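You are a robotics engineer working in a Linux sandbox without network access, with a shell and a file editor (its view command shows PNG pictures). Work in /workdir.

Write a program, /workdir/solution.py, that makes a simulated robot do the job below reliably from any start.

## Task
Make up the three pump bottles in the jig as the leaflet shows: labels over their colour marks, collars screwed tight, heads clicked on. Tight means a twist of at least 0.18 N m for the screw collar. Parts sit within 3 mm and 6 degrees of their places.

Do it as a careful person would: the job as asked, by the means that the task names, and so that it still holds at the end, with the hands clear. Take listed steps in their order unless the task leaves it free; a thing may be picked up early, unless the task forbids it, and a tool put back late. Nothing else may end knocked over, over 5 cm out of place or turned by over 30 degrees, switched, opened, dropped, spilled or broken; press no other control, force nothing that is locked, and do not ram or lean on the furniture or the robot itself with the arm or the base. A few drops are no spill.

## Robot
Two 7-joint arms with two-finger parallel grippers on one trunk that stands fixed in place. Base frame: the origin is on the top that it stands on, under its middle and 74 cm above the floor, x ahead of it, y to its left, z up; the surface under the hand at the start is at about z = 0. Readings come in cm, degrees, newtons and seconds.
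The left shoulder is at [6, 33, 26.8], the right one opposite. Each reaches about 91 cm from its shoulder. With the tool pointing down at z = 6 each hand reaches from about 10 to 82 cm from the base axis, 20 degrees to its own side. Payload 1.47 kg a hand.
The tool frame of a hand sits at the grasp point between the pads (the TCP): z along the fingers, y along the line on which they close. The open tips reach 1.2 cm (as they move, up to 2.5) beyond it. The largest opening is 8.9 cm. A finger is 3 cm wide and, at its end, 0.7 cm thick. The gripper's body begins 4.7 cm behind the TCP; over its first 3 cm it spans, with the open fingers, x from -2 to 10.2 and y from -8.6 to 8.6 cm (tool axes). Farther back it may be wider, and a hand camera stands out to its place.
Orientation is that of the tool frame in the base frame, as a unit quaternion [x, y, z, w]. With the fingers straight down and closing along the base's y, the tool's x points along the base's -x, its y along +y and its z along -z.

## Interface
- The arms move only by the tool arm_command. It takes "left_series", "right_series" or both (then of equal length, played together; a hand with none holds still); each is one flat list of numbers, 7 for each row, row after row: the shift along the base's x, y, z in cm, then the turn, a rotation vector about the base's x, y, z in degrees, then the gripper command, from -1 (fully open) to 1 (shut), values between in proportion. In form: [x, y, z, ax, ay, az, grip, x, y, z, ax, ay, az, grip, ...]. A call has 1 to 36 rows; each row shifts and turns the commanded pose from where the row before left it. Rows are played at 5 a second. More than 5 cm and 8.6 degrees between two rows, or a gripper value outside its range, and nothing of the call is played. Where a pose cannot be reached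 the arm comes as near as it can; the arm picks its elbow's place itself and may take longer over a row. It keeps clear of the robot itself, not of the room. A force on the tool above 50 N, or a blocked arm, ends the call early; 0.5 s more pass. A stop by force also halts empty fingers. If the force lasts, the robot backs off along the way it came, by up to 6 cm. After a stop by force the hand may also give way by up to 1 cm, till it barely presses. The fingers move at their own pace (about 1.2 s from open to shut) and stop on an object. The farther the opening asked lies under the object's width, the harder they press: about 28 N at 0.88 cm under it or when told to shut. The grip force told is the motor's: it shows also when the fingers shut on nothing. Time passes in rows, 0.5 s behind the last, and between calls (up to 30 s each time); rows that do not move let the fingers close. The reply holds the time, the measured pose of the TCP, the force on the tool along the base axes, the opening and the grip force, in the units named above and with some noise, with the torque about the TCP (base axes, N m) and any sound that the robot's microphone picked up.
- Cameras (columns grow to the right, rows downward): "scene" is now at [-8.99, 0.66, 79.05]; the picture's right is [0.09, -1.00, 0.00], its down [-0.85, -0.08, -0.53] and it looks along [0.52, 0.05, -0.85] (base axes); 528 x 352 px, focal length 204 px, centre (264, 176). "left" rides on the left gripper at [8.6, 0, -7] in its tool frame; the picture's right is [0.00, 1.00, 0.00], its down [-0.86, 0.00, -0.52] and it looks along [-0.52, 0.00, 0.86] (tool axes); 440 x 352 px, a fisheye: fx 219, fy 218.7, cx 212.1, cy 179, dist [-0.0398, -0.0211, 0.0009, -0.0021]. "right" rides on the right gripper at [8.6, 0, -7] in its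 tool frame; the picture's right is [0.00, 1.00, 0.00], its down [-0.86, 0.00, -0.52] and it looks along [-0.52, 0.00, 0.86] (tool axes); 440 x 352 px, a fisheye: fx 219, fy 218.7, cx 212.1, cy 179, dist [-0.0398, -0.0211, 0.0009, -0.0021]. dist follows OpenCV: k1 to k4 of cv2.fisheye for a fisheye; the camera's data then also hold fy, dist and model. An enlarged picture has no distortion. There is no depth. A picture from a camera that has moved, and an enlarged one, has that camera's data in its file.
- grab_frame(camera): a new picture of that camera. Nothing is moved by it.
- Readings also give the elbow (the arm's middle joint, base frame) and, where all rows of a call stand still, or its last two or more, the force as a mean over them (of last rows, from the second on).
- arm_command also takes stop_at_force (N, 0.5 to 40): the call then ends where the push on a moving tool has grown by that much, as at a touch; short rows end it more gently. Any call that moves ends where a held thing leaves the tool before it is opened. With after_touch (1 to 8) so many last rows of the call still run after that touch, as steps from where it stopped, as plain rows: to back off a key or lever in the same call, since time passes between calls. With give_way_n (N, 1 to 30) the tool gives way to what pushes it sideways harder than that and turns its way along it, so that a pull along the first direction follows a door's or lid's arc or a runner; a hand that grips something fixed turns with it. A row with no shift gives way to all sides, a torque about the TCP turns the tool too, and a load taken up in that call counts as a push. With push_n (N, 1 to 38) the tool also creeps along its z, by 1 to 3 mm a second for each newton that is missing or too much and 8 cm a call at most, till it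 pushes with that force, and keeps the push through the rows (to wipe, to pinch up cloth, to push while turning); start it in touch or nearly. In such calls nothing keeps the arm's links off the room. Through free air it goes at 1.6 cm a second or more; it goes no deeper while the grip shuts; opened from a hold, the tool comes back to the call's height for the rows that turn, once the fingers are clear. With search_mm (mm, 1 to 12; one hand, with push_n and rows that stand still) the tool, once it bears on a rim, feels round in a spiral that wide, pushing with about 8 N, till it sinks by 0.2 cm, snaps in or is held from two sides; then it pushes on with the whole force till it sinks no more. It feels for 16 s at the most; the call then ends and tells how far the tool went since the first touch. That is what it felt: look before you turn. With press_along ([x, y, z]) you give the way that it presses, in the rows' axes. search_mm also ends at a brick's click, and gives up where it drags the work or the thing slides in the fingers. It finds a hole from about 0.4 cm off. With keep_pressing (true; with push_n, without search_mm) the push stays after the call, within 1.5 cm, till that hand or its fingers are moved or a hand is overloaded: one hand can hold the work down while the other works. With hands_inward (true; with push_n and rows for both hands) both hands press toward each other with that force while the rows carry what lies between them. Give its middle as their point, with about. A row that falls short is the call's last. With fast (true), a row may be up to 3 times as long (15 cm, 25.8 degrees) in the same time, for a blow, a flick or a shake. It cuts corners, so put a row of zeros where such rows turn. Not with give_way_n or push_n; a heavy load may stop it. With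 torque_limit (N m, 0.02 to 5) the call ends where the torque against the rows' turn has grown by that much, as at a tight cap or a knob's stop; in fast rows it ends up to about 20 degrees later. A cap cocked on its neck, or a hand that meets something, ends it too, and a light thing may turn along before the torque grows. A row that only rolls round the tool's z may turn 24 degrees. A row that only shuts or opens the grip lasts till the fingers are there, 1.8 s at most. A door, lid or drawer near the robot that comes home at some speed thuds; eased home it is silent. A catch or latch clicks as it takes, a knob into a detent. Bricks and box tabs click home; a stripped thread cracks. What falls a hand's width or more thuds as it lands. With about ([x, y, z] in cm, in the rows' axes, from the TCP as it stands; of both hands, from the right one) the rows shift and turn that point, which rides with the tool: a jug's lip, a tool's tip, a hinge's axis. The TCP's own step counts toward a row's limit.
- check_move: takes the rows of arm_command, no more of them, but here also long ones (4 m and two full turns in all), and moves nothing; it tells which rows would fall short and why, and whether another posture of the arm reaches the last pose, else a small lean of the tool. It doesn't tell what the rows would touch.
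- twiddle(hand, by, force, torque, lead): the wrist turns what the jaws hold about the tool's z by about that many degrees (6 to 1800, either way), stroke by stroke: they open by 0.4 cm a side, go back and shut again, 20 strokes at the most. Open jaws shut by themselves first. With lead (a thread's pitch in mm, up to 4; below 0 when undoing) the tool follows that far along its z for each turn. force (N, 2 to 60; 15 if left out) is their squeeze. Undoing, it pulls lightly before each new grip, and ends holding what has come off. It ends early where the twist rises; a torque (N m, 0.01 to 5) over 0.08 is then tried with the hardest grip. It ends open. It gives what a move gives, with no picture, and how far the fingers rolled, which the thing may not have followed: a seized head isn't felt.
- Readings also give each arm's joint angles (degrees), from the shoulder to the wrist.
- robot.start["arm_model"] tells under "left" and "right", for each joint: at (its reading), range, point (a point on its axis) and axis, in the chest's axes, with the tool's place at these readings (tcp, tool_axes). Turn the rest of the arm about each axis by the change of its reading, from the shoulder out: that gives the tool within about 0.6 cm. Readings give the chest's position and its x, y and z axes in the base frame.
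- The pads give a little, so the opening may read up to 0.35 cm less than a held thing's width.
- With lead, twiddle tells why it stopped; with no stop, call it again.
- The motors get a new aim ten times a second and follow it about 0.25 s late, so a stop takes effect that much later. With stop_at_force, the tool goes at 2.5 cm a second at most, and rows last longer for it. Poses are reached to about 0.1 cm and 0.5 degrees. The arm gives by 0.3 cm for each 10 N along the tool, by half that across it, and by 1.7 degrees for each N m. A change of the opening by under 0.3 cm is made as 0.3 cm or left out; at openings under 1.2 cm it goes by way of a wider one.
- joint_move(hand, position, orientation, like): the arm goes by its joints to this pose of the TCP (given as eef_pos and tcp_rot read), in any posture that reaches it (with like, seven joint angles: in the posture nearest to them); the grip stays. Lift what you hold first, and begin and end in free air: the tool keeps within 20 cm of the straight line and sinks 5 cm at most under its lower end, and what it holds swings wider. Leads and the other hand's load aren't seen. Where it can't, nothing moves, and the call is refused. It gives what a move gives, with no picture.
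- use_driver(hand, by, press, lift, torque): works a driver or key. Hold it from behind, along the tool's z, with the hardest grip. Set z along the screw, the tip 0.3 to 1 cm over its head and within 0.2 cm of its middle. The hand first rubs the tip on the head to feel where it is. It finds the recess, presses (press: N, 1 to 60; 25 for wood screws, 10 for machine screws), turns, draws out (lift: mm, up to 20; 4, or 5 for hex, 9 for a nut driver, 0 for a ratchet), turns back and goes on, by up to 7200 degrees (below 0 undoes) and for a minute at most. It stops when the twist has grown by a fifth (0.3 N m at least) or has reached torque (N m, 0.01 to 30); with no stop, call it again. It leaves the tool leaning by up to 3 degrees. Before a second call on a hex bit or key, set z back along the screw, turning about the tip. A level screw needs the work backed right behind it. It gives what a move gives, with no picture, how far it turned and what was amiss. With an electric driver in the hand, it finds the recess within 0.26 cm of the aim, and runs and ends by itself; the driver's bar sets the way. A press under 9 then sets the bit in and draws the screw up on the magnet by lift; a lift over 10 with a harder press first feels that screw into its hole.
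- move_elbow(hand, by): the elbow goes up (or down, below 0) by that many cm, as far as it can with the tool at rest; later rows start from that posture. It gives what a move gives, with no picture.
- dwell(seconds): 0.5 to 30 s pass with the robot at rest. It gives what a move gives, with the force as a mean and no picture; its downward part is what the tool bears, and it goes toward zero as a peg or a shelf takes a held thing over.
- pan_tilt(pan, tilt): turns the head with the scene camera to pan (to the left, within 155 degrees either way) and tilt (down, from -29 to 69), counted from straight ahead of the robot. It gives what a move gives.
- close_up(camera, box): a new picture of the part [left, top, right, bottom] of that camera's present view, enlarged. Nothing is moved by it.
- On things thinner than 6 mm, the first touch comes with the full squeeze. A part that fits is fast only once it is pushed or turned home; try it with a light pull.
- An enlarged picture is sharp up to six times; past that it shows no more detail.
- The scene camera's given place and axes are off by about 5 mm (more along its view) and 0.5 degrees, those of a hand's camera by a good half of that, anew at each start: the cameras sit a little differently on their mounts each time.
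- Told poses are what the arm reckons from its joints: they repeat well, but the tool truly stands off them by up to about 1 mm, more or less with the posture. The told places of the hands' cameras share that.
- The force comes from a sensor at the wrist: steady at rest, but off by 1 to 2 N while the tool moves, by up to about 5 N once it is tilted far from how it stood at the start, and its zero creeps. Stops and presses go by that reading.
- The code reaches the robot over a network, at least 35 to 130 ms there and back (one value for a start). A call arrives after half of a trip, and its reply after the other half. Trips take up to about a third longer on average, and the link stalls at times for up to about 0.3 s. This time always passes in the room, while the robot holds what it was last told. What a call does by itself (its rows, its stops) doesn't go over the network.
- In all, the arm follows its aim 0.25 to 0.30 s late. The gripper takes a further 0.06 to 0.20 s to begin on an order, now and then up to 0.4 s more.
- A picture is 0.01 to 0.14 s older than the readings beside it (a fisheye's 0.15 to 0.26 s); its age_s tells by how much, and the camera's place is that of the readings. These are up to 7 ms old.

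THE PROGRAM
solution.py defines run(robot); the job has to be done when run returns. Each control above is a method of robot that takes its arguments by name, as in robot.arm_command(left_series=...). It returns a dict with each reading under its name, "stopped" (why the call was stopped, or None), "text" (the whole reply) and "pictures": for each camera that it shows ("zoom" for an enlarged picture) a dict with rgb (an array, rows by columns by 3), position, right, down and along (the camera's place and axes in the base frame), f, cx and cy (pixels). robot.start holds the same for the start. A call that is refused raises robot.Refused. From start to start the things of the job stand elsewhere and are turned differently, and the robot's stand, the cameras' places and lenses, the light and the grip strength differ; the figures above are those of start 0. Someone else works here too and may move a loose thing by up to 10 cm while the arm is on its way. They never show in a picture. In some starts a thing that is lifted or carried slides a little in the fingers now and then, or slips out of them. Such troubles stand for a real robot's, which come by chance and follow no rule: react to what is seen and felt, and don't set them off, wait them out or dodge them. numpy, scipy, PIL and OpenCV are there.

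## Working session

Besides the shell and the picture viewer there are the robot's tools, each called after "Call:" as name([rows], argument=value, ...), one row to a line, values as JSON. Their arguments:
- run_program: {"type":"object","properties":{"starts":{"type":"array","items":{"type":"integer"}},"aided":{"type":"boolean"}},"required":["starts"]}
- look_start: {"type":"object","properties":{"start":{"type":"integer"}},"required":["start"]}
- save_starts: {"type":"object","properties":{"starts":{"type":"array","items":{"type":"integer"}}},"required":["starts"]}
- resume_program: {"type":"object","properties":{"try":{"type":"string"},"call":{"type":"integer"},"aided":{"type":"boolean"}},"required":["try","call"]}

Start 0 reads:
time: 0.0
left_eef_pos: [35.4, 16.72, 32.61]
left_tcp_rot: [0.0, 1.0, 0.001, 0.001]
left_force: [0.0, 0.0, 0.0]
left_wrist_torque: [0.0, 0.0, 0.0]
left_grip_width: 8.88
left_grasp_force: 0.1
left_joint angles: [53.3, -29.8, -18.6, 126.9, -9.3, 81.7, -141.6]
left_elbow: [1.2, 42.2, 54.69]
right_eef_pos: [43.23, -16.62, 30.33]
right_tcp_rot: [0.001, 1.0, 0.0, 0.0]
right_force: [0.0, 0.0, 0.0]
right_wrist_torque: [0.0, 0.0, 0.0]
right_grip_width: 8.88
right_grasp_force: 0.0
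right_joint angles: [82.7, -23.4, -49.4, 118.5, -18.0, 77.8, -140.3]
right_elbow: [8.79, -41.9, 55.1]
chest position: [0.0, -0.0, 26.81]
chest axes: [[1.0, -0.0004, 0.0], [0.0004, 1.0, 0.0], [0.0, 0.0, 1.0]]
head pan, tilt: [5.4, 58.3]
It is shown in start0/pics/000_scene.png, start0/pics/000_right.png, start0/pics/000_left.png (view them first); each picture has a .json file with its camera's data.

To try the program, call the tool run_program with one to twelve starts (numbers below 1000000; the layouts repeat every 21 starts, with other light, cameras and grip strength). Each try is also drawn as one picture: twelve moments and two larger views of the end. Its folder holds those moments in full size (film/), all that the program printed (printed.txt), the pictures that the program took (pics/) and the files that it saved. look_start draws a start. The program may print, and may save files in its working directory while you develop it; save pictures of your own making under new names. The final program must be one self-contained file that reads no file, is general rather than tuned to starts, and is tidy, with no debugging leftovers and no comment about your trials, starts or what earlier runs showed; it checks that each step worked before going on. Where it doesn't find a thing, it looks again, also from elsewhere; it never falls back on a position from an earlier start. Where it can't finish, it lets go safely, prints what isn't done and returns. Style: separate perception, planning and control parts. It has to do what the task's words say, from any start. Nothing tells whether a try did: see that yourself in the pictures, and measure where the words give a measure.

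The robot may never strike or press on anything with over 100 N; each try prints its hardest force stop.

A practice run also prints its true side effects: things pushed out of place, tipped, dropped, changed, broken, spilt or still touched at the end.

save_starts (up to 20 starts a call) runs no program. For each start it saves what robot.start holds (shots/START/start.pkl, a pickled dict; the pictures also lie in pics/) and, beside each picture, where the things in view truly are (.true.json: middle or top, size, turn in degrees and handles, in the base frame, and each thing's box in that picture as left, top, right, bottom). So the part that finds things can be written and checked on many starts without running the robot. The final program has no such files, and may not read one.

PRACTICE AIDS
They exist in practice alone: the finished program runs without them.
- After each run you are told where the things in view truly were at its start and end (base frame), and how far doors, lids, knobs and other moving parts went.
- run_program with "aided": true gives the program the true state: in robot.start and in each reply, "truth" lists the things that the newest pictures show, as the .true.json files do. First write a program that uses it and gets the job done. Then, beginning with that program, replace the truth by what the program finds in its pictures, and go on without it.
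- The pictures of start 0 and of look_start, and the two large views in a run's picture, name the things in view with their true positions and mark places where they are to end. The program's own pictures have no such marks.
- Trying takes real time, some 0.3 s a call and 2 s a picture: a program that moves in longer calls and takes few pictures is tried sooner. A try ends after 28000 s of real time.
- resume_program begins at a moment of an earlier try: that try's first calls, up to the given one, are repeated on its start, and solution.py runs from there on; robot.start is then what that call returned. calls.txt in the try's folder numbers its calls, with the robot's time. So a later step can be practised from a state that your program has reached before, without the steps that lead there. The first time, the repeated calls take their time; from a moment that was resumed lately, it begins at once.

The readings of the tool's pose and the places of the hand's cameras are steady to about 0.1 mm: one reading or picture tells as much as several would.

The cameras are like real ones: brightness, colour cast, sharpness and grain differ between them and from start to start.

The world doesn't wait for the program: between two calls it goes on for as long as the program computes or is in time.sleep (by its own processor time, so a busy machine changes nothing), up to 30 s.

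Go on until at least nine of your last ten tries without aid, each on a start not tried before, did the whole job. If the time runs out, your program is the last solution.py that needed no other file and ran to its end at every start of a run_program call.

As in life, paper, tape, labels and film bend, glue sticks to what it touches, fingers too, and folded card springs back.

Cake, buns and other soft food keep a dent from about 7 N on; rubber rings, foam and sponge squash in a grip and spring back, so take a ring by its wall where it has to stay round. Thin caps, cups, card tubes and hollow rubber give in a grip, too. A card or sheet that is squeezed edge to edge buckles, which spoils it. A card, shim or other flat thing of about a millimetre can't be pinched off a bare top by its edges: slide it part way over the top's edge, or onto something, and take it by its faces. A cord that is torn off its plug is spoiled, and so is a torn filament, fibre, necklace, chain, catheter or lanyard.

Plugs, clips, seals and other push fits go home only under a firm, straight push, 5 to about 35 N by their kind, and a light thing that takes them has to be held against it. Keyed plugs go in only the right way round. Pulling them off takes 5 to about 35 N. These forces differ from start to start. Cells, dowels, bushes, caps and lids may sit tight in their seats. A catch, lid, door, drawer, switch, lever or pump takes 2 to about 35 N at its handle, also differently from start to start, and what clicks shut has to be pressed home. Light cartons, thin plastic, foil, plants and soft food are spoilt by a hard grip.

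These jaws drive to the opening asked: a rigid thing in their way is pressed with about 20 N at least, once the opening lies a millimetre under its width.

```bash
cd /workdir; ls -laR . | head -50; cat start0/pics/*.json; nproc; free -g; python3 -c "import cv2, scipy, numpy; print(cv2.__version__, scipy.__version__, numpy.__version__)"
```

```text
.:
total 16
drwxr-xr-x  4 agent agent 4096 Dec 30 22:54 .
drwxr-xr-x 22 root  root  4096 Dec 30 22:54 ..
drwxr-xr-x  2 agent agent 4096 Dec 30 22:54 pics
drwxr-xr-x  3 agent agent 4096 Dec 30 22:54 start0

./pics:
total 8
drwxr-xr-x 2 agent agent 4096 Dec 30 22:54 .
drwxr-xr-x 4 agent agent 4096 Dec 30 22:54 ..

./start0:
total 12
drwxr-xr-x 3 agent agent 4096 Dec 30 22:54 .
drwxr-xr-x 4 agent agent 4096 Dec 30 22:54 ..
drwxr-xr-x 2 agent agent 4096 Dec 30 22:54 pics

./start0/pics:
total 644
drwxr-xr-x 2 agent agent   4096 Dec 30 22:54 .
drwxr-xr-x 3 agent agent   4096 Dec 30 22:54 ..
-rw-r--r-- 1 agent agent    270 Jan  1  1970 000_left.json
-rw-r--r-- 1 agent agent 201384 Jan  1  1970 000_left.png
-rw-r--r-- 1 agent agent    271 Jan  1  1970 000_right.json
-rw-r--r-- 1 agent agent 184874 Jan  1  1970 000_right.png
-rw-r--r-- 1 agent agent    192 Jan  1  1970 000_scene.json
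-rw-r--r-- 1 agent agent 241827 Jan  1  1970 000_scene.png
{"position": [26.77, 16.68, 39.66], "right": [0.0008, 1.0, 0.0027], "down": [0.8551, -0.0021, 0.5185], "along": [0.5185, 0.0019, -0.8551], "f": 219.0, "cx": 212.1, "cy": 179.0, "fy": 218.7, "dist": [-0.0398, -0.0211, 0.0009, -0.0021], "model": "fisheye", "age_s": 0.259}{"position": [34.59, -16.64, 37.32], "right": [0.0016, 1.0, 0.0019], "down": [0.8558, -0.0024, 0.5175], "along": [0.5175, 0.0008, -0.8558], "f": 219.0, "cx": 212.1, "cy": 179.0, "fy": 218.7, "dist": [-0.0398, -0.0211, 0.0009, -0.0021], "model": "fisheye", "age_s": 0.243}{"position": [-8.99, 0.66, 79.05], "right": [0.0939, -0.9956, 0.0], "down": [-0.8472, -0.0799, -0.5253], "along": [0.523, 0.0493, -0.8509], "f": 204.5, "cx": 264.0, "cy": 176.0, "age_s": 0.03}2
               total        used        free      shared  buff/cache   available
Mem:               3           0           3           0           0           3
Swap:              0           0           0
4.12.0 1.16.1 2.3.5
```

View /workdir/start0/pics/000_scene.png

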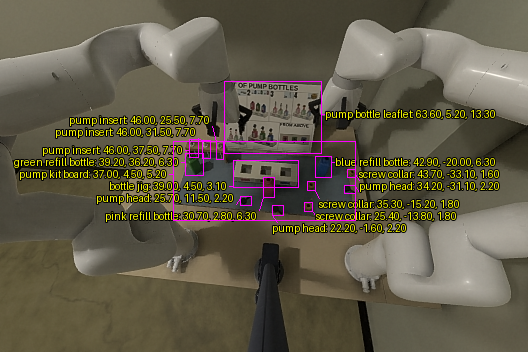

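View /workdir/start0/pics/000_right.png

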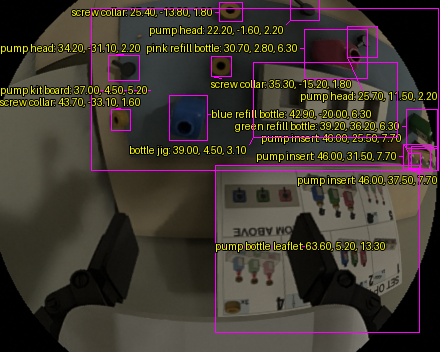

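View /workdir/start0/pics/000_left.png

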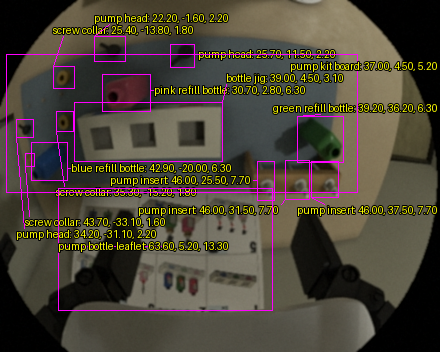

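Call:
save_starts(starts=[0,1,2,3,4,5,6,7,8,9,10,11,12,13,14,15,16,17,18,19])

```text
shots/0: start.pkl, pics/000_scene.true.json, pics/000_right.true.json, pics/000_left.true.json
shots/1: start.pkl, pics/000_scene.true.json, pics/000_right.true.json, pics/000_left.true.json
shots/2: start.pkl, pics/000_scene.true.json, pics/000_right.true.json, pics/000_left.true.json
shots/3: start.pkl, pics/000_scene.true.json, pics/000_right.true.json, pics/000_left.true.json
shots/4: start.pkl, pics/000_scene.true.json, pics/000_right.true.json, pics/000_left.true.json
shots/5: start.pkl, pics/000_scene.true.json, pics/000_right.true.json, pics/000_left.true.json
shots/6: start.pkl, pics/000_scene.true.json, pics/000_right.true.json, pics/000_left.true.json
shots/7: start.pkl, pics/000_scene.true.json, pics/000_right.true.json, pics/000_left.true.json
shots/8: start.pkl, pics/000_scene.true.json, pics/000_right.true.json, pics/000_left.true.json
shots/9: start.pkl, pics/000_scene.true.json, pics/000_right.true.json, pics/000_left.true.json
shots/10: start.pkl, pics/000_scene.true.json, pics/000_right.true.json, pics/000_left.true.json
shots/11: start.pkl, pics/000_scene.true.json, pics/000_right.true.json, pics/000_left.true.json
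shots/12: start.pkl, pics/000_scene.true.json, pics/000_right.true.json, pics/000_left.true.json
shots/13: start.pkl, pics/000_scene.true.json, pics/000_right.true.json, pics/000_left.true.json
shots/14: start.pkl, pics/000_scene.true.json, pics/000_right.true.json, pics/000_left.true.json
shots/15: start.pkl, pics/000_scene.true.json, pics/000_right.true.json, pics/000_left.true.json
shots/16: start.pkl, pics/000_scene.true.json, pics/000_right.true.json, pics/000_left.true.json
shots/17: start.pkl, pics/000_scene.true.json, pics/000_right.true.json, pics/000_left.true.json
shots/18: start.pkl, pics/000_scene.true.json, pics/000_right.true.json, pics/000_left.true.json
shots/19: start.pkl, pics/000_scene.true.json, pics/000_right.true.json, pics/000_left.true.json
```

Call:
look_start(start=1)

```text
time: 0.0
left_eef_pos: [39.0, -3.42, 31.86]
left_tcp_rot: [0.001, 1.0, 0.0, 0.0]
left_force: [0.0, 0.0, 0.0]
left_wrist_torque: [0.0, 0.0, 0.0]
left_grip_width: 8.88
left_grasp_force: 0.0
left_joint angles: [37.3, 2.4, 10.7, 99.3, -0.5, 78.3, -131.9]
left_elbow: [10.52, 28.4, 55.91]
right_eef_pos: [34.57, -44.56, 34.57]
right_tcp_rot: [-0.001, 1.0, -0.001, 0.0]
right_force: [0.0, 0.0, 0.0]
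right_wrist_torque: [0.0, 0.0, 0.0]
right_grip_width: 8.88
right_grasp_force: 0.0
right_joint angles: [-50.5, -35.9, 19.9, 127.3, 11.4, 86.9, 145.1]
right_elbow: [-0.99, -21.71, 53.4]
chest position: [-0.0, -0.01, 26.81]
chest axes: [[1.0, -0.0004, 0.0], [0.0004, 1.0, 0.0], [0.0, 0.0, 1.0]]
head pan, tilt: [-19.1, 59.0]
pictures: runs/002_start1/pics/000_scene.png, runs/002_start1/pics/000_right.png, runs/002_start1/pics/000_left.png
```

```bash
cd /workdir; cat shots/0/pics/000_scene.true.json; echo; python3 -c "
import pickle
s=pickle.load(open('shots/0/start.pkl','rb'))
for k,v in s.items():
    if k=='pictures':
        for c,p in v.items(): print(c,{a:(b.shape if a=='rgb' else b) for a,b in p.items()})
    else: print(k,repr(v))
"
```

```text
{"time_s": 0.0, "things": [{"name": "pink refill bottle", "centre": [30.7, 2.8, 6.3], "size": [4.4, 4.4, 10.8], "yaw": 91.0, "tilt": 0, "foot_top_z": [0.9, 11.7], "box": [263, 177, 274, 197]}, {"name": "pump insert", "centre": [46.0, 37.5, 7.7], "size": [2.3, 2.3, 12.4], "yaw": -90.0, "tilt": 0, "foot_top_z": [1.5, 13.9], "box": [189, 139, 198, 157]}, {"name": "green refill bottle", "centre": [39.2, 36.2, 6.3], "size": [4.4, 4.4, 10.8], "yaw": 52.0, "tilt": 0, "foot_top_z": [0.9, 11.7], "box": [185, 153, 203, 175]}, {"name": "pump insert", "centre": [46.0, 31.5, 7.7], "size": [2.3, 2.3, 12.4], "yaw": -90.0, "tilt": 0, "foot_top_z": [1.5, 13.9], "box": [202, 140, 210, 158]}, {"name": "blue refill bottle", "centre": [42.9, -20.0, 6.3], "size": [4.4, 4.4, 10.8], "yaw": 77.0, "tilt": 0, "foot_top_z": [0.9, 11.7], "box": [315, 156, 331, 177]}, {"name": "pump insert", "centre": [46.0, 25.5, 7.7], "size": [2.3, 2.3, 12.4], "yaw": -90.0, "tilt": 0, "foot_top_z": [1.5, 13.9], "box": [216, 141, 223, 159]}, {"name": "screw collar", "centre":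 [35.3, -15.2, 1.8], "size": [3.2, 3.0, 1.8], "yaw": 165.0, "tilt": 0, "foot_top_z": [0.9, 2.7], "box": [307, 181, 315, 190]}, {"name": "pump head", "centre": [25.7, 11.5, 2.2], "size": [2.6, 4.7, 2.5], "yaw": 42.0, "tilt": 0, "foot_top_z": [0.9, 3.4], "box": [240, 196, 251, 205]}, {"name": "screw collar", "centre": [25.4, -13.8, 1.8], "size": [3.2, 3.0, 1.8], "yaw": -81.0, "tilt": 0, "foot_top_z": [0.9, 2.7], "box": [304, 202, 312, 211]}, {"name": "pump head", "centre": [22.2, -1.6, 2.2], "size": [2.6, 4.7, 2.5], "yaw": -37.0, "tilt": 0, "foot_top_z": [0.9, 3.4], "box": [272, 205, 283, 215]}, {"name": "screw collar", "centre": [43.7, -33.1, 1.6], "size": [3.2, 3.0, 1.8], "yaw": 171.0, "tilt": 31, "foot_top_z": [-0.1, 3.3], "box": [347, 169, 355, 177]}, {"name": "pump head", "centre": [34.2, -31.1, 2.2], "size": [2.6, 4.7, 2.5], "yaw": -35.0, "tilt": 0, "foot_top_z": [0.9, 3.4], "box": [344, 185, 355, 193]}, {"name": "bottle jig", "centre": [39.0, 4.5, 3.1], "size": [27.0, 9.0, 4.4], "yaw": -90.0, "tilt": 0, "foot_top_z": [0.9, 5.3], "box": [233, 160, 298, 187]}, {"name": "pump kit board", "centre": [37.0, 4.5, 5.2], "size": [74.0, 30.0, 10.3], "yaw": -90.0, "tilt": 0, "foot_top_z": [0.0, 10.3], "box": [173, 141, 355, 220]}, {"name": "pump bottle leaflet", "centre": [63.6, 5.2, 13.3], "size": [42.0, 19.3, 26.5], "yaw": -90.0, "tilt": 0, "foot_top_z": [0.0, 26.5], "box": [224, 81, 321, 153]}]}
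stopped None
text 'time: 0.0\nleft_eef_pos: [35.4, 16.72, 32.61]\nleft_tcp_rot: [0.0, 1.0, 0.001, 0.001]\nleft_force: [0.0, 0.0, 0.0]\nleft_wrist_torque: [0.0, 0.0, 0.0]\nleft_grip_width: 8.88\nleft_grasp_force: 0.1\nleft_joint angles: [53.3, -29.8, -18.6, 126.9, -9.3, 81.7, -141.6]\nleft_elbow: [1.2, 42.2, 54.69]\nright_eef_pos: [43.23, -16.62, 30.33]\nright_tcp_rot: [0.001, 1.0, 0.0, 0.0]\nright_force: [0.0, 0.0, 0.0]\nright_wrist_torque: [0.0, 0.0, 0.0]\nright_grip_width: 8.88\nright_grasp_force: 0.0\nright_joint angles: [82.7, -23.4, -49.4, 118.5, -18.0, 77.8, -140.3]\nright_elbow: [8.79, -41.9, 55.1]\nchest position: [0.0, -0.0, 26.81]\nchest axes: [[1.0, -0.0004, 0.0], [0.0004, 1.0, 0.0], [0.0, 0.0, 1.0]]\nhead pan, tilt: [5.4, 58.3]'
time 0.0
left_eef_pos [35.4, 16.72, 32.61]
left_tcp_rot [0.0, 1.0, 0.001, 0.001]
left_force [0.0, 0.0, 0.0]
left_wrist_torque [0.0, 0.0, 0.0]
left_grip_width 8.88
left_grasp_force 0.1
left_joint angles [53.3, -29.8, -18.6, 126.9, -9.3, 81.7, -141.6]
left_elbow [1.2, 42.2, 54.69]
right_eef_pos [43.23, -16.62, 30.33]
right_tcp_rot [0.001, 1.0, 0.0, 0.0]
right_force [0.0, 0.0, 0.0]
right_wrist_torque [0.0, 0.0, 0.0]
right_grip_width 8.88
right_grasp_force 0.0
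right_joint angles [82.7, -23.4, -49.4, 118.5, -18.0, 77.8, -140.3]
right_elbow [8.79, -41.9, 55.1]
chest position [0.0, -0.0, 26.81]
chest axes [[1.0, -0.0004, 0.0], [0.0004, 1.0, 0.0], [0.0, 0.0, 1.0]]
head pan, tilt [5.4, 58.3]
scene {'position': array([-8.99,  0.66, 79.05]), 'right': array([ 0.0939, -0.9956,  0.    ]), 'down': array([-0.8472, -0.0799, -0.5253]), 'along': array([ 0.523 ,  0.0493, -0.8509]), 'f': 204.5, 'cx': 264.0, 'cy': 176.0, 'age_s': 0.03, 'rgb': (352, 528, 3)}
right {'position': array([ 34.59, -16.64,  37.32]), 'right': array([0.0016, 1.    , 0.0019]), 'down': array([ 0.8558, -0.0024,  0.5175]), 'along': array([ 5.175e-01,  8.000e-04, -8.558e-01]), 'f': 219.0, 'cx': 212.1, 'cy': 179.0, 'fy': 218.7, 'dist': array([-0.0398, -0.0211,  0.0009, -0.0021]), 'model': 'fisheye', 'age_s': 0.243, 'rgb': (352, 440, 3)}
left {'position': array([26.77, 16.68, 39.66]), 'right': array([8.0e-04, 1.0e+00, 2.7e-03]), 'down': array([ 0.8551, -0.0021,  0.5185]), 'along': array([ 0.5185,  0.0019, -0.8551]), 'f': 219.0, 'cx': 212.1, 'cy': 179.0, 'fy': 218.7, 'dist': array([-0.0398, -0.0211,  0.0009, -0.0021]), 'model': 'fisheye', 'age_s': 0.259, 'rgb': (352, 440, 3)}
arm_model {'left': {'at': [53.29, -29.81, -18.56, 126.94, -9.28, 81.67, -141.62], 'range': [[-175.0, 175.0], [-116.0, 118.0], [-175.0, 175.0], [-3.0, 181.0], [-175.0, 175.0], [-95.0, 178.0], [-175.0, 175.0]], 'point': [[6.0, 33.0, 0.0], [6.0, 33.0, 0.0], [-2.71, 44.68, 25.43], [1.21, 42.22, 27.9], [29.41, 21.45, 30.51], [29.41, 21.45, 30.51], [35.38, 16.74, 20.81]], 'axis': [[0.0, 0.0, -1.0], [0.8017, 0.5978, 0.0], [0.2972, -0.3986, -0.8676], [0.5948, 0.7881, -0.1583], [-0.7756, 0.6145, 0.1448], [0.6211, 0.7837, 0.0013], [-0.0009, -0.001, 1.0]], 'slides': [False, False, False, False, False, False, False], 'tcp':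 [35.39, 16.76, 5.83], 'tool_axes': [[-1.0, 0.0003, -0.0009], [0.0003, 1.0, 0.001], [0.0009, 0.001, -1.0]]}, 'right': {'at': [82.66, -23.4, -49.38, 118.51, -17.96, 77.83, -140.31], 'range': [[-175.0, 175.0], [-116.0, 118.0], [-175.0, 175.0], [-3.0, 181.0], [-175.0, 175.0], [-95.0, 178.0], [-175.0, 175.0]], 'point': [[6.0, -33.0, 0.0], [6.0, -33.0, 0.0], [4.51, -44.54, 26.89], [8.87, -41.94, 28.25], [37.37, -21.44, 28.24], [37.37, -21.44, 28.24], [43.23, -16.59, 18.53]], 'axis': [[0.0, 0.0, 1.0], [-0.9918, 0.1278, 0.0], [-0.0508, -0.3939, 0.9177], [-0.5566, 0.7741, 0.3015], [0.7529, 0.6235, -0.2109], [-0.6378, 0.7702, 0.0001], [-0.0001, 0.0, -1.0]], 'slides': [False, False, False, False, False, False, False], 'tcp': [43.23, -16.59, 3.56], 'tool_axes': [[-1.0, 0.0011, 0.0001], [0.0011, 1.0, 0.0], [-0.0001, 0.0, -1.0]]}}
```

View /workdir/runs/002_start1/pics/000_scene.png

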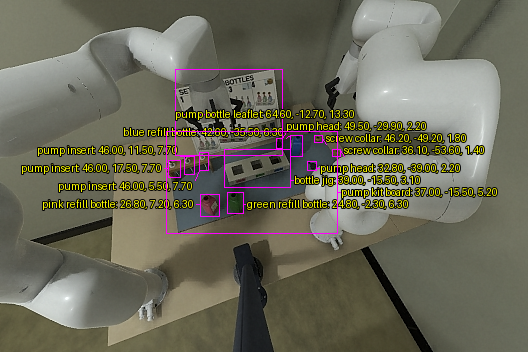

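```bash
cd /workdir; cat > /workdir/lay.py <<'E'
import json,sys,pickle
for s in map(int,sys.argv[1:]):
    T={}
    for c in ['scene','left','right']:
        for t in json.load(open(f'shots/{s}/pics/000_{c}.true.json'))['things']:
            T[(t['name'],tuple(t['centre']))]=t
    st=pickle.load(open(f'shots/{s}/start.pkl','rb'))
    print('== start',s,len(T),st['left_eef_pos'],st['right_eef_pos'],st['head pan, tilt'])
    names=sorted(set(k[0] for k in T))
    for n in names:
        print('  ',n.replace('pump ','').replace(' refill bottle',''),' | '.join(f"{t['centre']} y{t['yaw']:.0f}"+(f" t{t['tilt']}" if t['tilt'] else '') for k,t in T.items() if k[0]==n))
E
python3 lay.py 1 2 3 4 5 6 7 8 9 10 11 12 13 14 15 16 17 18 19
```

```text
== start 1 15 [39.0, -3.42, 31.86] [34.57, -44.56, 34.57] [-19.1, 59.0]
   blue [42.6, -35.5, 6.3] y158
   bottle jig [39.0, -15.5, 3.1] y-90
   green [24.8, -2.3, 6.3] y141
   pink [26.8, 7.2, 6.3] y-46
   bottle leaflet [64.6, -12.7, 13.3] y-90
   head [20.7, -54.0, 1.3] y-154 | [32.8, -39.0, 2.2] y117 | [49.5, -29.9, 2.2] y70
   insert [46.0, 17.5, 7.7] y-90 | [46.0, 11.5, 7.7] y-90 | [46.0, 5.5, 7.7] y-90
   kit board [37.0, -15.5, 5.2] y-90
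   screw collar [21.5, -37.3, 1.6] y151 t35 | [46.2, -49.2, 1.8] y-42 | [36.1, -53.6, 1.4] y162 t21
== start 2 15 [38.35, 8.05, 31.49] [38.88, -25.07, 28.56] [-12.1, 57.9]
   blue [49.3, -46.7, 6.3] y162
   bottle jig [39.0, -15.5, 3.1] y-90
   green [37.9, 6.9, 6.3] y75
   pink [26.7, 29.5, 2.8] y3 t90
   bottle leaflet [64.0, -15.5, 13.3] y-90
   head [25.4, -16.2, 2.2] y129 | [48.4, -25.9, 2.2] y-49 | [25.8, -50.7, 2.2] y43
   insert [46.0, 17.5, 7.7] y-90 | [46.0, 11.5, 7.7] y-90 | [46.0, 5.5, 7.7] y-90
   kit board [37.0, -15.5, 5.2] y-90
   screw collar [49.5, -15.7, 1.8] y-145 | [38.0, -38.1, 1.8] y165 | [24.7, -40.6, 1.8] y-175
== start 3 15 [36.58, 13.95, 31.42] [37.26, -11.93, 36.4] [5.4, 61.5]
   blue [25.3, 1.1, 6.3] y-65
   bottle jig [34.0, -0.5, 3.1] y-90
   green [24.0, 45.4, 2.8] y-178 t90
   pink [21.4, 21.5, 6.3] y-141
   bottle leaflet [59.0, -2.9, 13.3] y-88
   head [17.2, 7.6, 2.2] y-46 | [21.7, -7.3, 2.2] y141 | [32.2, -29.7, 2.2] y-154
   insert [41.0, 32.5, 7.7] y-90 | [41.0, 26.5, 7.7] y-90 | [41.0, 20.5, 7.7] y-90
   kit board [32.0, -0.5, 5.2] y-90
   screw collar [41.5, -31.7, 1.8] y143 | [44.4, 0.0, 1.8] y52 | [33.4, -38.3, 1.5] y96 t26
== start 4 15 [38.64, 6.34, 31.32] [49.2, -34.09, 26.52] [2.4, 61.5]
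   blue [45.5, -37.8, 6.3] y79
   bottle jig [39.0, -5.5, 3.1] y-90
   green [49.6, 39.0, 2.2] y-20 t90
   pink [34.0, 12.3, 6.3] y-150
   bottle leaflet [64.2, -5.2, 13.3] y-91
   head [15.7, -4.9, 1.3] y47 t180 | [24.4, -36.4, 2.2] y-10 | [37.9, -31.3, 2.2] y-139
   insert [46.0, 27.5, 7.7] y-90 | [46.0, 21.5, 7.7] y-90 | [46.0, 15.5, 7.7] y-90
   kit board [37.0, -5.5, 5.2] y-90
   screw collar [35.8, -43.5, 1.5] y-79 t23 | [26.4, -14.5, 1.8] y55 | [52.9, -30.4, 1.5] y-73 t25
== start 5 15 [46.23, -1.88, 33.43] [38.26, -40.95, 33.66] [-22.5, 57.6]
   blue [45.0, -39.5, 6.3] y-50
   bottle jig [34.0, -20.5, 3.1] y-90
   green [43.7, 24.1, 2.2] y24 t90
   pink [22.0, -9.7, 6.3] y-7
   bottle leaflet [59.5, -21.4, 13.3] y-89
   head [46.2, -24.6, 2.2] y166 | [39.0, -51.9, 2.2] y7 | [18.7, -56.1, 2.2] y55
   insert [41.0, 12.5, 7.7] y-90 | [41.0, 6.5, 7.7] y-90 | [41.0, 0.5, 7.7] y-90
   kit board [32.0, -20.5, 5.2] y-90
   screw collar [43.3, -18.3, 1.8] y172 | [38.5, -39.5, 1.8] y-10 | [16.0, -41.5, 1.5] y-143 t23
== start 6 15 [36.99, 12.93, 32.03] [39.72, -23.71, 28.18] [8.5, 59.1]
   blue [36.8, -13.8, 6.3] y87
   bottle jig [39.0, 4.5, 3.1] y-90
   green [41.1, 36.3, 6.3] y88
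   pink [29.5, 16.7, 6.3] y-113
   bottle leaflet [64.3, -0.9, 13.3] y-92
   head [31.0, -29.1, 2.2] y-31 | [40.3, -34.7, 1.3] y-85 | [20.2, 0.9, 1.3] y-146
   insert [46.0, 37.5, 7.7] y-90 | [46.0, 31.5, 7.7] y-90 | [46.0, 25.5, 7.7] y-90
   kit board [37.0, 4.5, 5.2] y-90
   screw collar [49.6, -28.4, 1.8] y-170 | [28.5, 0.2, 1.8] y-6 | [48.4, -33.8, 1.4] y-124 t20
== start 7 15 [46.19, 2.8, 31.71] [33.24, -32.17, 36.43] [-9.9, 57.4]
   blue [44.0, -41.3, 6.3] y21
   bottle jig [39.0, -15.5, 3.1] y-90
   green [36.4, 19.3, 6.3] y151
   pink [29.9, -6.8, 6.3] y-121
   bottle leaflet [64.1, -14.6, 13.3] y-92
   head [35.6, -43.1, 2.2] y-58 | [30.2, -16.2, 2.2] y-30 | [26.6, -41.4, 2.2] y43
   insert [46.0, 17.5, 7.7] y-90 | [46.0, 11.5, 7.7] y-90 | [46.0, 5.5, 7.7] y-90
   kit board [37.0, -15.5, 5.2] y-90
   screw collar [42.1, -47.6, 1.8] y-2 | [34.3, -53.6, 1.4] y168 t22 | [49.0, -22.8, 1.8] y149
== start 8 15 [45.56, -8.12, 26.36] [43.4, -47.25, 35.2] [-11.8, 59.4]
   blue [47.8, -19.3, 6.3] y-149
   bottle jig [39.0, -15.5, 3.1] y-90
   green [28.5, -11.2, 6.3] y83
   pink [27.2, -0.7, 6.3] y20
   bottle leaflet [64.1, -12.8, 13.3] y-91
   head [44.8, -37.9, 2.2] y-125 | [41.0, -53.9, 1.3] y-95 | [15.4, -27.1, 1.3] y95 t180
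   insert [46.0, 17.5, 7.7] y-90 | [46.0, 11.5, 7.7] y-90 | [46.0, 5.5, 7.7] y-90
   kit board [37.0, -15.5, 5.2] y-90
   screw collar [47.4, -45.1, 1.8] y53 | [23.2, -41.0, 1.8] y59 | [29.7, -43.8, 1.8] y-55
== start 9 15 [38.96, 4.15, 31.19] [42.6, -33.69, 29.12] [-4.0, 59.2]
   blue [39.3, -30.6, 6.3] y67
   bottle jig [39.0, -5.5, 3.1] y-90
   green [37.6, 14.0, 6.3] y86
   pink [38.8, 21.7, 6.3] y89
   bottle leaflet [64.6, -4.5, 13.3] y-90
   head [24.4, -15.9, 2.2] y67 | [47.4, -36.6, 2.2] y-4 | [27.7, -33.0, 2.2] y105
   insert [46.0, 27.5, 7.7] y-90 | [46.0, 21.5, 7.7] y-90 | [46.0, 15.5, 7.7] y-90
   kit board [37.0, -5.5, 5.2] y-90
   screw collar [26.5, -41.1, 1.8] y90 | [41.1, -41.9, 1.8] y-152 | [30.5, -18.8, 1.8] y-30
== start 10 15 [41.83, 48.56, 28.01] [52.42, -0.67, 27.95] [2.0, 59.5]
   blue [49.4, -23.7, 6.3] y154
   bottle jig [39.0, 4.5, 3.1] y-90
   green [40.0, 33.2, 6.3] y95
   pink [24.6, 33.3, 6.3] y64
   bottle leaflet [64.1, 2.6, 13.3] y-88
   head [37.1, -14.7, 2.2] y125 | [24.1, -11.7, 2.2] y-12 | [39.2, -33.1, 1.3] y168
   insert [46.0, 37.5, 7.7] y-90 | [46.0, 31.5, 7.7] y-90 | [46.0, 25.5, 7.7] y-90
   kit board [37.0, 4.5, 5.2] y-90
   screw collar [20.9, 9.6, 1.4] y72 t21 | [43.6, -14.3, 1.8] y62 | [21.3, -1.8, 1.6] y109 t28
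== start 11 15 [37.94, 26.4, 31.53] [38.61, -6.68, 33.78] [10.3, 57.3]
   blue [29.1, 7.2, 6.3] y-121
   bottle jig [39.0, 4.5, 3.1] y-90
   green [26.8, 49.1, 2.2] y-14 t90
   pink [40.6, 49.0, 2.2] y-4 t90
   bottle leaflet [64.0, 4.5, 13.3] y-90
   head [49.3, 0.0, 2.2] y-63 | [25.5, -2.1, 2.2] y-85 | [30.6, -13.6, 2.2] y60
   insert [46.0, 37.5, 7.7] y-90 | [46.0, 31.5, 7.7] y-90 | [46.0, 25.5, 7.7] y-90
   kit board [37.0, 4.5, 5.2] y-90
   screw collar [39.3, -33.5, 1.4] y133 t23 | [38.6, -25.4, 1.8] y-124 | [50.5, -6.8, 1.8] y-94
== start 12 15 [43.04, 17.0, 27.97] [40.05, -23.15, 30.92] [6.4, 60.4]
   blue [40.3, -29.1, 6.3] y108
   bottle jig [39.0, -5.5, 3.1] y-90
   green [39.8, 40.4, 2.2] y5 t90
   pink [31.5, 31.0, 6.3] y-117
   bottle leaflet [63.8, -3.3, 13.3] y-89
   head [20.9, -25.7, 1.3] y171 | [49.1, -41.2, 2.2] y94 | [32.8, -35.4, 2.2] y-142
   insert [46.0, 27.5, 7.7] y-90 | [46.0, 21.5, 7.7] y-90 | [46.0, 15.5, 7.7] y-90
   kit board [37.0, -5.5, 5.2] y-90
   screw collar [22.3, -13.3, 1.8] y28 | [25.3, -5.1, 1.8] y-107 | [52.8, -30.8, 1.5] y45 t26
== start 13 15 [36.07, 15.27, 35.68] [37.37, -11.75, 35.0] [-10.4, 59.7]
   blue [49.9, -10.6, 6.3] y-32
   bottle jig [39.0, -5.5, 3.1] y-90
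   green [23.6, 23.6, 6.3] y-37
   pink [59.2, 23.4, 2.2] y-120 t90
   bottle leaflet [64.0, -5.5, 13.3] y-90
   head [32.9, -47.2, 1.3] y160 t180 | [45.0, -35.0, 2.2] y-148 | [26.2, -34.9, 2.2] y-103
   insert [46.0, 27.5, 7.7] y-90 | [46.0, 21.5, 7.7] y-90 | [46.0, 15.5, 7.7] y-90
   kit board [37.0, -5.5, 5.2] y-90
   screw collar [49.1, 1.9, 1.8] y-30 | [49.1, -17.7, 1.8] y-14 | [25.8, -5.5, 1.8] y-2
== start 14 15 [36.66, 13.87, 31.61] [42.06, -19.29, 27.56] [-3.8, 62.6]
   blue [25.3, -49.7, 2.2] y5 t90
   bottle jig [39.0, -5.5, 3.1] y-90
   green [38.4, 38.1, 2.2] y-30 t90
   pink [15.1, 2.0, 2.2] y73 t90
   bottle leaflet [64.0, -5.3, 13.3] y-90
   head [41.4, -38.8, 2.2] y167 | [39.4, -25.0, 2.2] y0 | [36.6, -31.5, 2.2] y126
   insert [46.0, 27.5, 7.7] y-90 | [46.0, 21.5, 7.7] y-90 | [46.0, 15.5, 7.7] y-90
   kit board [37.0, -5.5, 5.2] y-90
   screw collar [49.1, -9.5, 1.8] y-133 | [29.3, -9.4, 1.8] y144 | [30.2, -17.3, 1.8] y-54
== start 15 15 [40.56, 22.24, 31.94] [45.4, -9.08, 27.26] [-10.7, 62.5]
   blue [42.1, -37.2, 6.3] y100
   bottle jig [34.0, -0.5, 3.1] y-90
   green [18.6, 26.2, 6.3] y-70
   pink [20.6, 14.0, 6.3] y115
   bottle leaflet [58.9, -0.2, 13.3] y-90
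   head [23.0, 0.5, 2.2] y-93 | [18.6, -5.6, 2.2] y-179 | [23.2, -39.4, 1.3] y-108
   insert [41.0, 32.5, 7.7] y-90 | [41.0, 26.5, 7.7] y-90 | [41.0, 20.5, 7.7] y-90
   kit board [32.0, -0.5, 5.2] y-90
   screw collar [42.0, -5.4, 1.8] y168 | [43.6, -19.5, 1.8] y25 | [17.3, -13.1, 1.8] y-161
== start 16 15 [38.35, 7.93, 34.39] [39.09, -24.88, 31.94] [-2.9, 58.6]
   blue [29.9, -9.2, 6.3] y39
   bottle jig [39.0, -5.5, 3.1] y-90
   green [28.3, 38.3, 2.2] y11 t90
   pink [37.6, 13.6, 6.3] y17
   bottle leaflet [64.8, 1.2, 13.3] y-90
   head [39.9, -35.4, 2.2] y-109 | [21.6, -44.6, 1.3] y102 | [47.5, -34.0, 2.2] y151
   insert [46.0, 27.5, 7.7] y-90 | [46.0, 21.5, 7.7] y-90 | [46.0, 15.5, 7.7] y-90
   kit board [37.0, -5.5, 5.2] y-90
   screw collar [49.7, -9.6, 1.8] y-108 | [50.2, -15.5, 1.8] y-30 | [36.1, -40.9, 1.8] y25
== start 17 15 [37.6, 10.88, 30.63] [47.74, -34.65, 27.04] [-9.0, 61.0]
   blue [29.4, -12.9, 6.3] y50
   bottle jig [39.0, -5.5, 3.1] y-90
   green [23.7, 23.3, 6.3] y89
   pink [25.2, 6.2, 6.3] y177
   bottle leaflet [64.1, -6.4, 13.3] y-88
   head [49.6, -7.9, 2.2] y-106 | [46.8, -14.5, 2.2] y-179 | [44.6, -25.3, 2.2] y19
   insert [46.0, 27.5, 7.7] y-90 | [46.0, 21.5, 7.7] y-90 | [46.0, 15.5, 7.7] y-90
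   kit board [37.0, -5.5, 5.2] y-90
   screw collar [48.5, -34.6, 1.8] y-27 | [24.1, -39.4, 1.8] y177 | [42.6, -34.4, 1.8] y-155
== start 18 15 [40.21, 22.93, 26.4] [38.23, -8.77, 31.9] [9.5, 57.8]
   blue [43.8, -24.0, 6.3] y104
   bottle jig [39.0, 4.5, 3.1] y-90
   green [37.7, 38.8, 6.3] y74
   pink [24.2, 3.2, 6.3] y-56
   bottle leaflet [64.4, 1.1, 13.3] y-89
   head [29.7, -20.7, 2.2] y-3 | [46.5, -33.6, 1.0] y23 t90 | [50.0, -10.7, 2.2] y32
   insert [46.0, 37.5, 7.7] y-90 | [46.0, 31.5, 7.7] y-90 | [46.0, 25.5, 7.7] y-90
   kit board [37.0, 4.5, 5.2] y-90
   screw collar [50.8, 15.3, 1.8] y100 | [35.0, -30.9, 1.8] y114 | [29.5, -11.1, 1.8] y106
== start 19 15 [39.28, 24.37, 27.12] [37.79, -10.24, 31.78] [-5.9, 60.2]
   blue [45.2, -38.0, 6.3] y-87
   bottle jig [39.0, -5.5, 3.1] y-90
   green [60.1, 23.2, 2.2] y122 t90
   pink [25.3, 15.0, 6.3] y-64
   bottle leaflet [63.8, -6.3, 13.3] y-90
   head [31.5, -39.7, 2.2] y-67 | [47.5, -25.4, 2.2] y-177 | [15.7, -5.1, 1.3] y131 t180
   insert [46.0, 27.5, 7.7] y-90 | [46.0, 21.5, 7.7] y-90 | [46.0, 15.5, 7.7] y-90
   kit board [37.0, -5.5, 5.2] y-90
   screw collar [25.4, 6.1, 1.8] y40 | [42.5, -32.5, 1.8] y-88 | [48.1, -12.2, 1.8] y56
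```

```bash
cd /workdir; cat > solution.py <<'E'
import numpy as np
def run(robot):
    # move hands aside and look
    r=robot.arm_command(left_series=[0,4,0,0,0,0,-1]*5, right_series=[0,-4,0,0,0,0,-1]*5)
    print(r['text']); print(r.keys())
    print(r['pictures'].keys())
    r=robot.close_up(camera='scene',box=[220,75,326,155]); print(r['text'])
    r=robot.close_up(camera='scene',box=[222,80,275,120])
    r=robot.close_up(camera='scene',box=[272,80,325,120])
    r=robot.close_up(camera='scene',box=[222,115,275,155])
    r=robot.close_up(camera='scene',box=[272,115,325,155])
    r=robot.close_up(camera='scene',box=[225,150,313,209])
    r=robot.close_up(camera='scene',box=[165,130,253,189])
    r=robot.close_up(camera='scene',box=[280,150,368,209])
    print({k:(v if k!='rgb' else v.shape) for k,v in r['pictures']['zoom'].items()})
E
```

```text
(no output)
```

Call:
run_program(starts=[0])

```text
start 0: the program ran to its end; ended at 3 s after 9 calls; force stops 0; side effects: none; picture: runs/003_start0/film.png
truly, at the start (base frame, cm): pink refill bottle middle [30.7, 2.8, 6.3], turned 91.0 degrees; pump insert middle [46.0, 37.5, 7.7], turned -90.0 degrees; green refill bottle middle [39.2, 36.2, 6.3], turned 52.0 degrees; pump insert middle [46.0, 31.5, 7.7], turned -90.0 degrees; blue refill bottle middle [42.9, -20.0, 6.3], turned 77.0 degrees; pump insert middle [46.0, 25.5, 7.7], turned -90.0 degrees; screw collar middle [35.3, -15.2, 1.8], turned 165.0 degrees; pump head middle [25.7, 11.5, 2.2], turned 42.0 degrees; screw collar middle [25.4, -13.8, 1.8], turned -81.0 degrees; pump head middle [22.2, -1.6, 2.2], turned -37.0 degrees; screw collar middle [43.7, -33.1, 1.6], turned 171.0 degrees; pump head middle [34.2, -31.1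, 2.2], turned -35.0 degrees; bottle jig middle [39.0, 4.5, 3.1], turned -90.0 degrees; pump kit board middle [37.0, 4.5, 5.2], turned -90.0 degrees; pump bottle leaflet middle [63.6, 5.2, 13.3], turned -90.0 degrees
truly, at the end (base frame, cm): pink refill bottle middle [30.7, 2.8, 6.3], turned 91.0 degrees; pump insert middle [46.0, 37.5, 7.7], turned -90.0 degrees; green refill bottle middle [39.2, 36.2, 6.3], turned 52.0 degrees; pump insert middle [46.0, 31.5, 7.7], turned -90.0 degrees; blue refill bottle middle [42.9, -20.0, 6.3], turned 77.0 degrees; pump insert middle [46.0, 25.5, 7.7], turned -90.0 degrees; screw collar middle [35.3, -15.2, 1.8], turned 165.0 degrees; pump head middle [25.7, 11.5, 2.2], turned 42.0 degrees; screw collar middle [25.4, -13.8, 1.8], turned -81.0 degrees; pump head middle [22.2, -1.6, 2.2], turned -37.0 degrees; screw collar middle [43.7, -33.1, 1.6], turned 171.0 degrees; pump head middle [34.2, -31.1, 2.2], turned -35.0 degrees; bottle jig middle [39.0, 4.5, 3.1], turned -90.0 degrees; pump kit board middle [37.0, 4.5, 5.2], turned -90.0 degrees; pump bottle leaflet middle [63.6, 5.2, 13.3], turned -90.0 degrees
time: 2.2
left_eef_pos: [35.43, 28.7, 32.72]
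left_tcp_rot: [0.0, 1.0, -0.002, 0.001]
left_force: [0.1, 0.0, -0.1]
left_wrist_torque: [0.01, 0.0, 0.0]
left_grip_width: 8.88
left_grasp_force: 0.1
left_joint angles: [46.4, -41.4, -26.2, 131.7, -16.8, 86.5, -152.8]
left_elbow: [-3.19, 46.11, 51.89]
right_eef_pos: [42.98, -27.67, 30.22]
right_tcp_rot: [-0.01, 1.0, -0.003, 0.001]
right_force: [0.1, -0.4, -0.3]
right_wrist_torque: [0.06, 0.02, 0.01]
right_grip_width: 8.88
right_grasp_force: 0.2
right_joint angles: [66.9, -32.4, -45.9, 124.1, -23.3, 80.6, -151.3]
right_elbow: [4.51, -46.1, 53.52]
left joints allow a turn about the tool's z of: [90.0, -360.0]
right joints allow a turn about the tool's z of: [350.0, -70.0]
the right forearm leant on something, up to 51 N
chest position: [0.0, -0.0, 26.81]
chest axes: [[1.0, 0.0, 0.0], [0.0, 1.0, 0.0], [0.0, 0.0, 1.0]]
head pan, tilt: [5.4, 58.3]
hardest press of base, trunk or arm so far: 54 N
stops so far: 1
stopped in row 5 (right hand): the arm was blocked (forearm on something outside); the commanded pose is now the measured one
dict_keys(['stopped', 'text', 'time', 'left_eef_pos', 'left_tcp_rot', 'left_force', 'left_wrist_torque', 'left_grip_width', 'left_grasp_force', 'left_joint angles', 'left_elbow', 'right_eef_pos', 'right_tcp_rot', 'right_force', 'right_wrist_torque', 'right_grip_width', 'right_grasp_force', 'right_joint angles', 'right_elbow', "left joints allow a turn about the tool's z of", "right joints allow a turn about the tool's z of", 'the right forearm leant on something, up to 51 N', 'chest position', 'chest axes', 'head pan, tilt', 'hardest press of base, trunk or arm so far', 'stops so far', 'stopped in row 5 (right hand)', 'pictures'])
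dict_keys([])
4.40 times; it has an f, cx and cy of its own
{'position': array([-8.99,  0.66, 79.05]), 'right': array([ 0.0943, -0.9955,  0.    ]), 'down': array([-0.8471, -0.0802, -0.5253]), 'along': array([ 0.5229,  0.0495, -0.8509]), 'f': 1220.0, 'cx': -94.0, 'cy': 155.1, 'age_s': 0.05, 'rgb': (352, 528, 3)}
```

View /workdir/runs/003_start0/film.png

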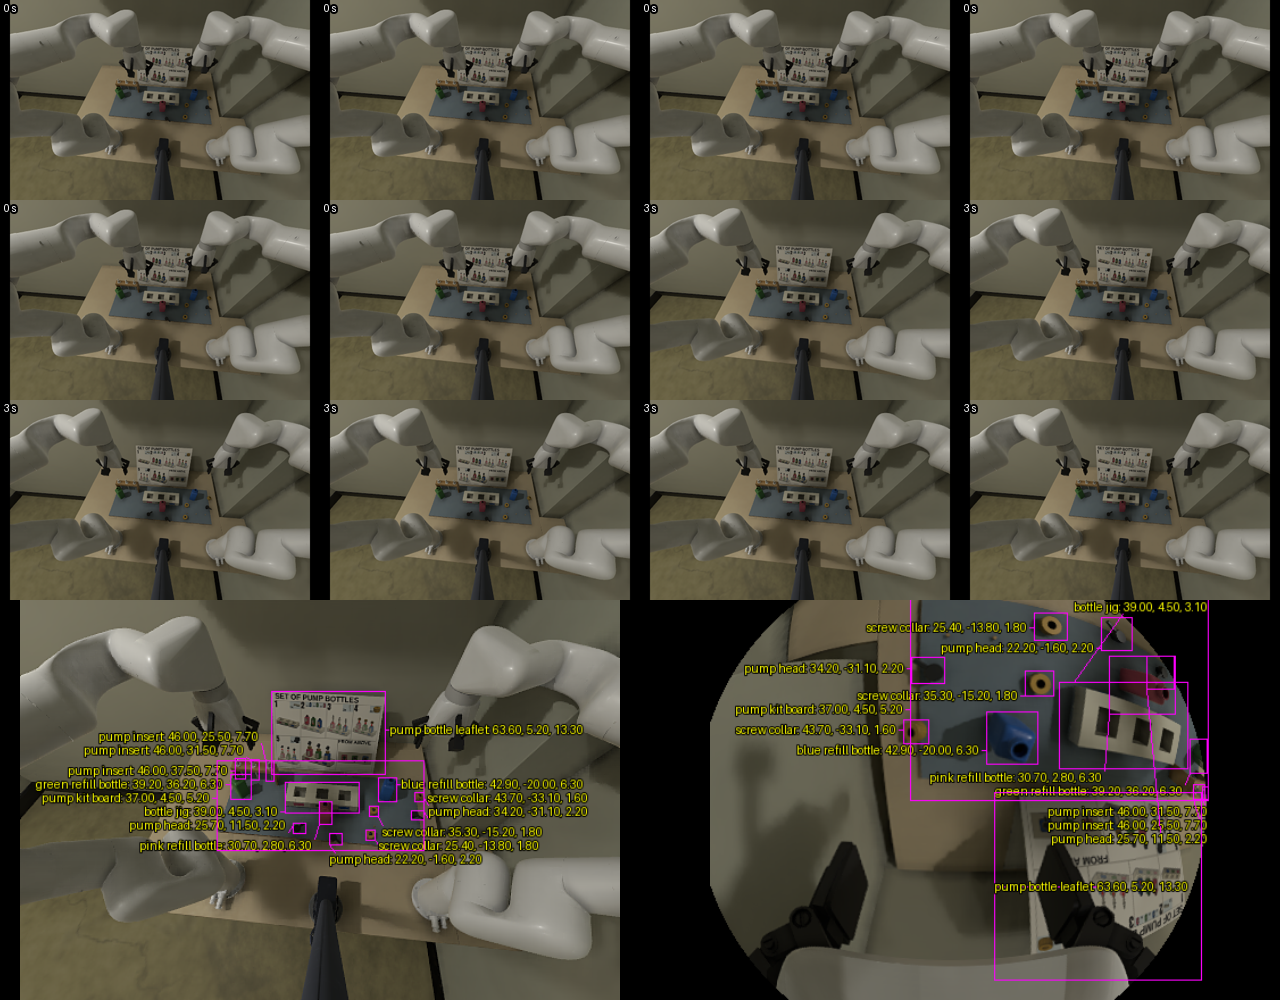

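```bash
cd /workdir; ls -R runs/003_start0; cat runs/003_start0/calls.txt
```

```text
runs/003_start0:
calls.txt
film
film.png
pics
printed.txt
solution.py

runs/003_start0/film:
00_0s.png
01_0s.png
02_0s.png
03_0s.png
04_0s.png
05_0s.png
06_3s.png
07_3s.png
08_3s.png
09_3s.png
10_3s.png
11_3s.png

runs/003_start0/pics:
000_left.json
000_left.png
000_right.json
000_right.png
000_scene.json
000_scene.png
002_zoom.json
002_zoom.png
003_zoom.json
003_zoom.png
004_zoom.json
004_zoom.png
005_zoom.json
005_zoom.png
006_zoom.json
006_zoom.png
007_zoom.json
007_zoom.png
008_zoom.json
008_zoom.png
009_zoom.json
009_zoom.png
1 2.2 s arm_command
2 2.3 s close_up
3 2.3 s close_up
4 2.4 s close_up
5 2.5 s close_up
6 2.5 s close_up
7 2.6 s close_up
8 2.7 s close_up
9 2.7 s close_up
```

```bash
cd /workdir; cat > mont.py <<'E'
import sys,cv2,numpy as np
def mont(files,out,cols=2,scale=1.0,gain=1.0):
    ims=[cv2.imread(f) if isinstance(f,str) else f for f in files]
    h=max(i.shape[0] for i in ims); w=max(i.shape[1] for i in ims)
    rows=(len(ims)+cols-1)//cols
    M=np.zeros((rows*h,cols*w,3),np.uint8)
    for k,i in enumerate(ims):
        M[(k//cols)*h:(k//cols)*h+i.shape[0],(k%cols)*w:(k%cols)*w+i.shape[1]]=i
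    if gain!=1: M=np.clip(M.astype(np.float32)*gain,0,255).astype(np.uint8)
    if scale!=1: M=cv2.resize(M,None,fx=scale,fy=scale,interpolation=cv2.INTER_CUBIC if scale>1 else cv2.INTER_AREA)
    cv2.imwrite(out,M)
if __name__=='__main__':
    mont(sys.argv[5:],sys.argv[1],int(sys.argv[2]),float(sys.argv[3]),float(sys.argv[4]))
E
mkdir -p v; p=runs/003_start0/pics; python3 mont.py v/a.png 2 1.3 1.5 $p/003_zoom.png $p/004_zoom.png $p/005_zoom.png $p/006_zoom.png;  python3 mont.py v/b.png 2 1.3 1.7 $p/002_zoom.png $p/007_zoom.png $p/008_zoom.png $p/009_zoom.png
```

```text
(no output)
```

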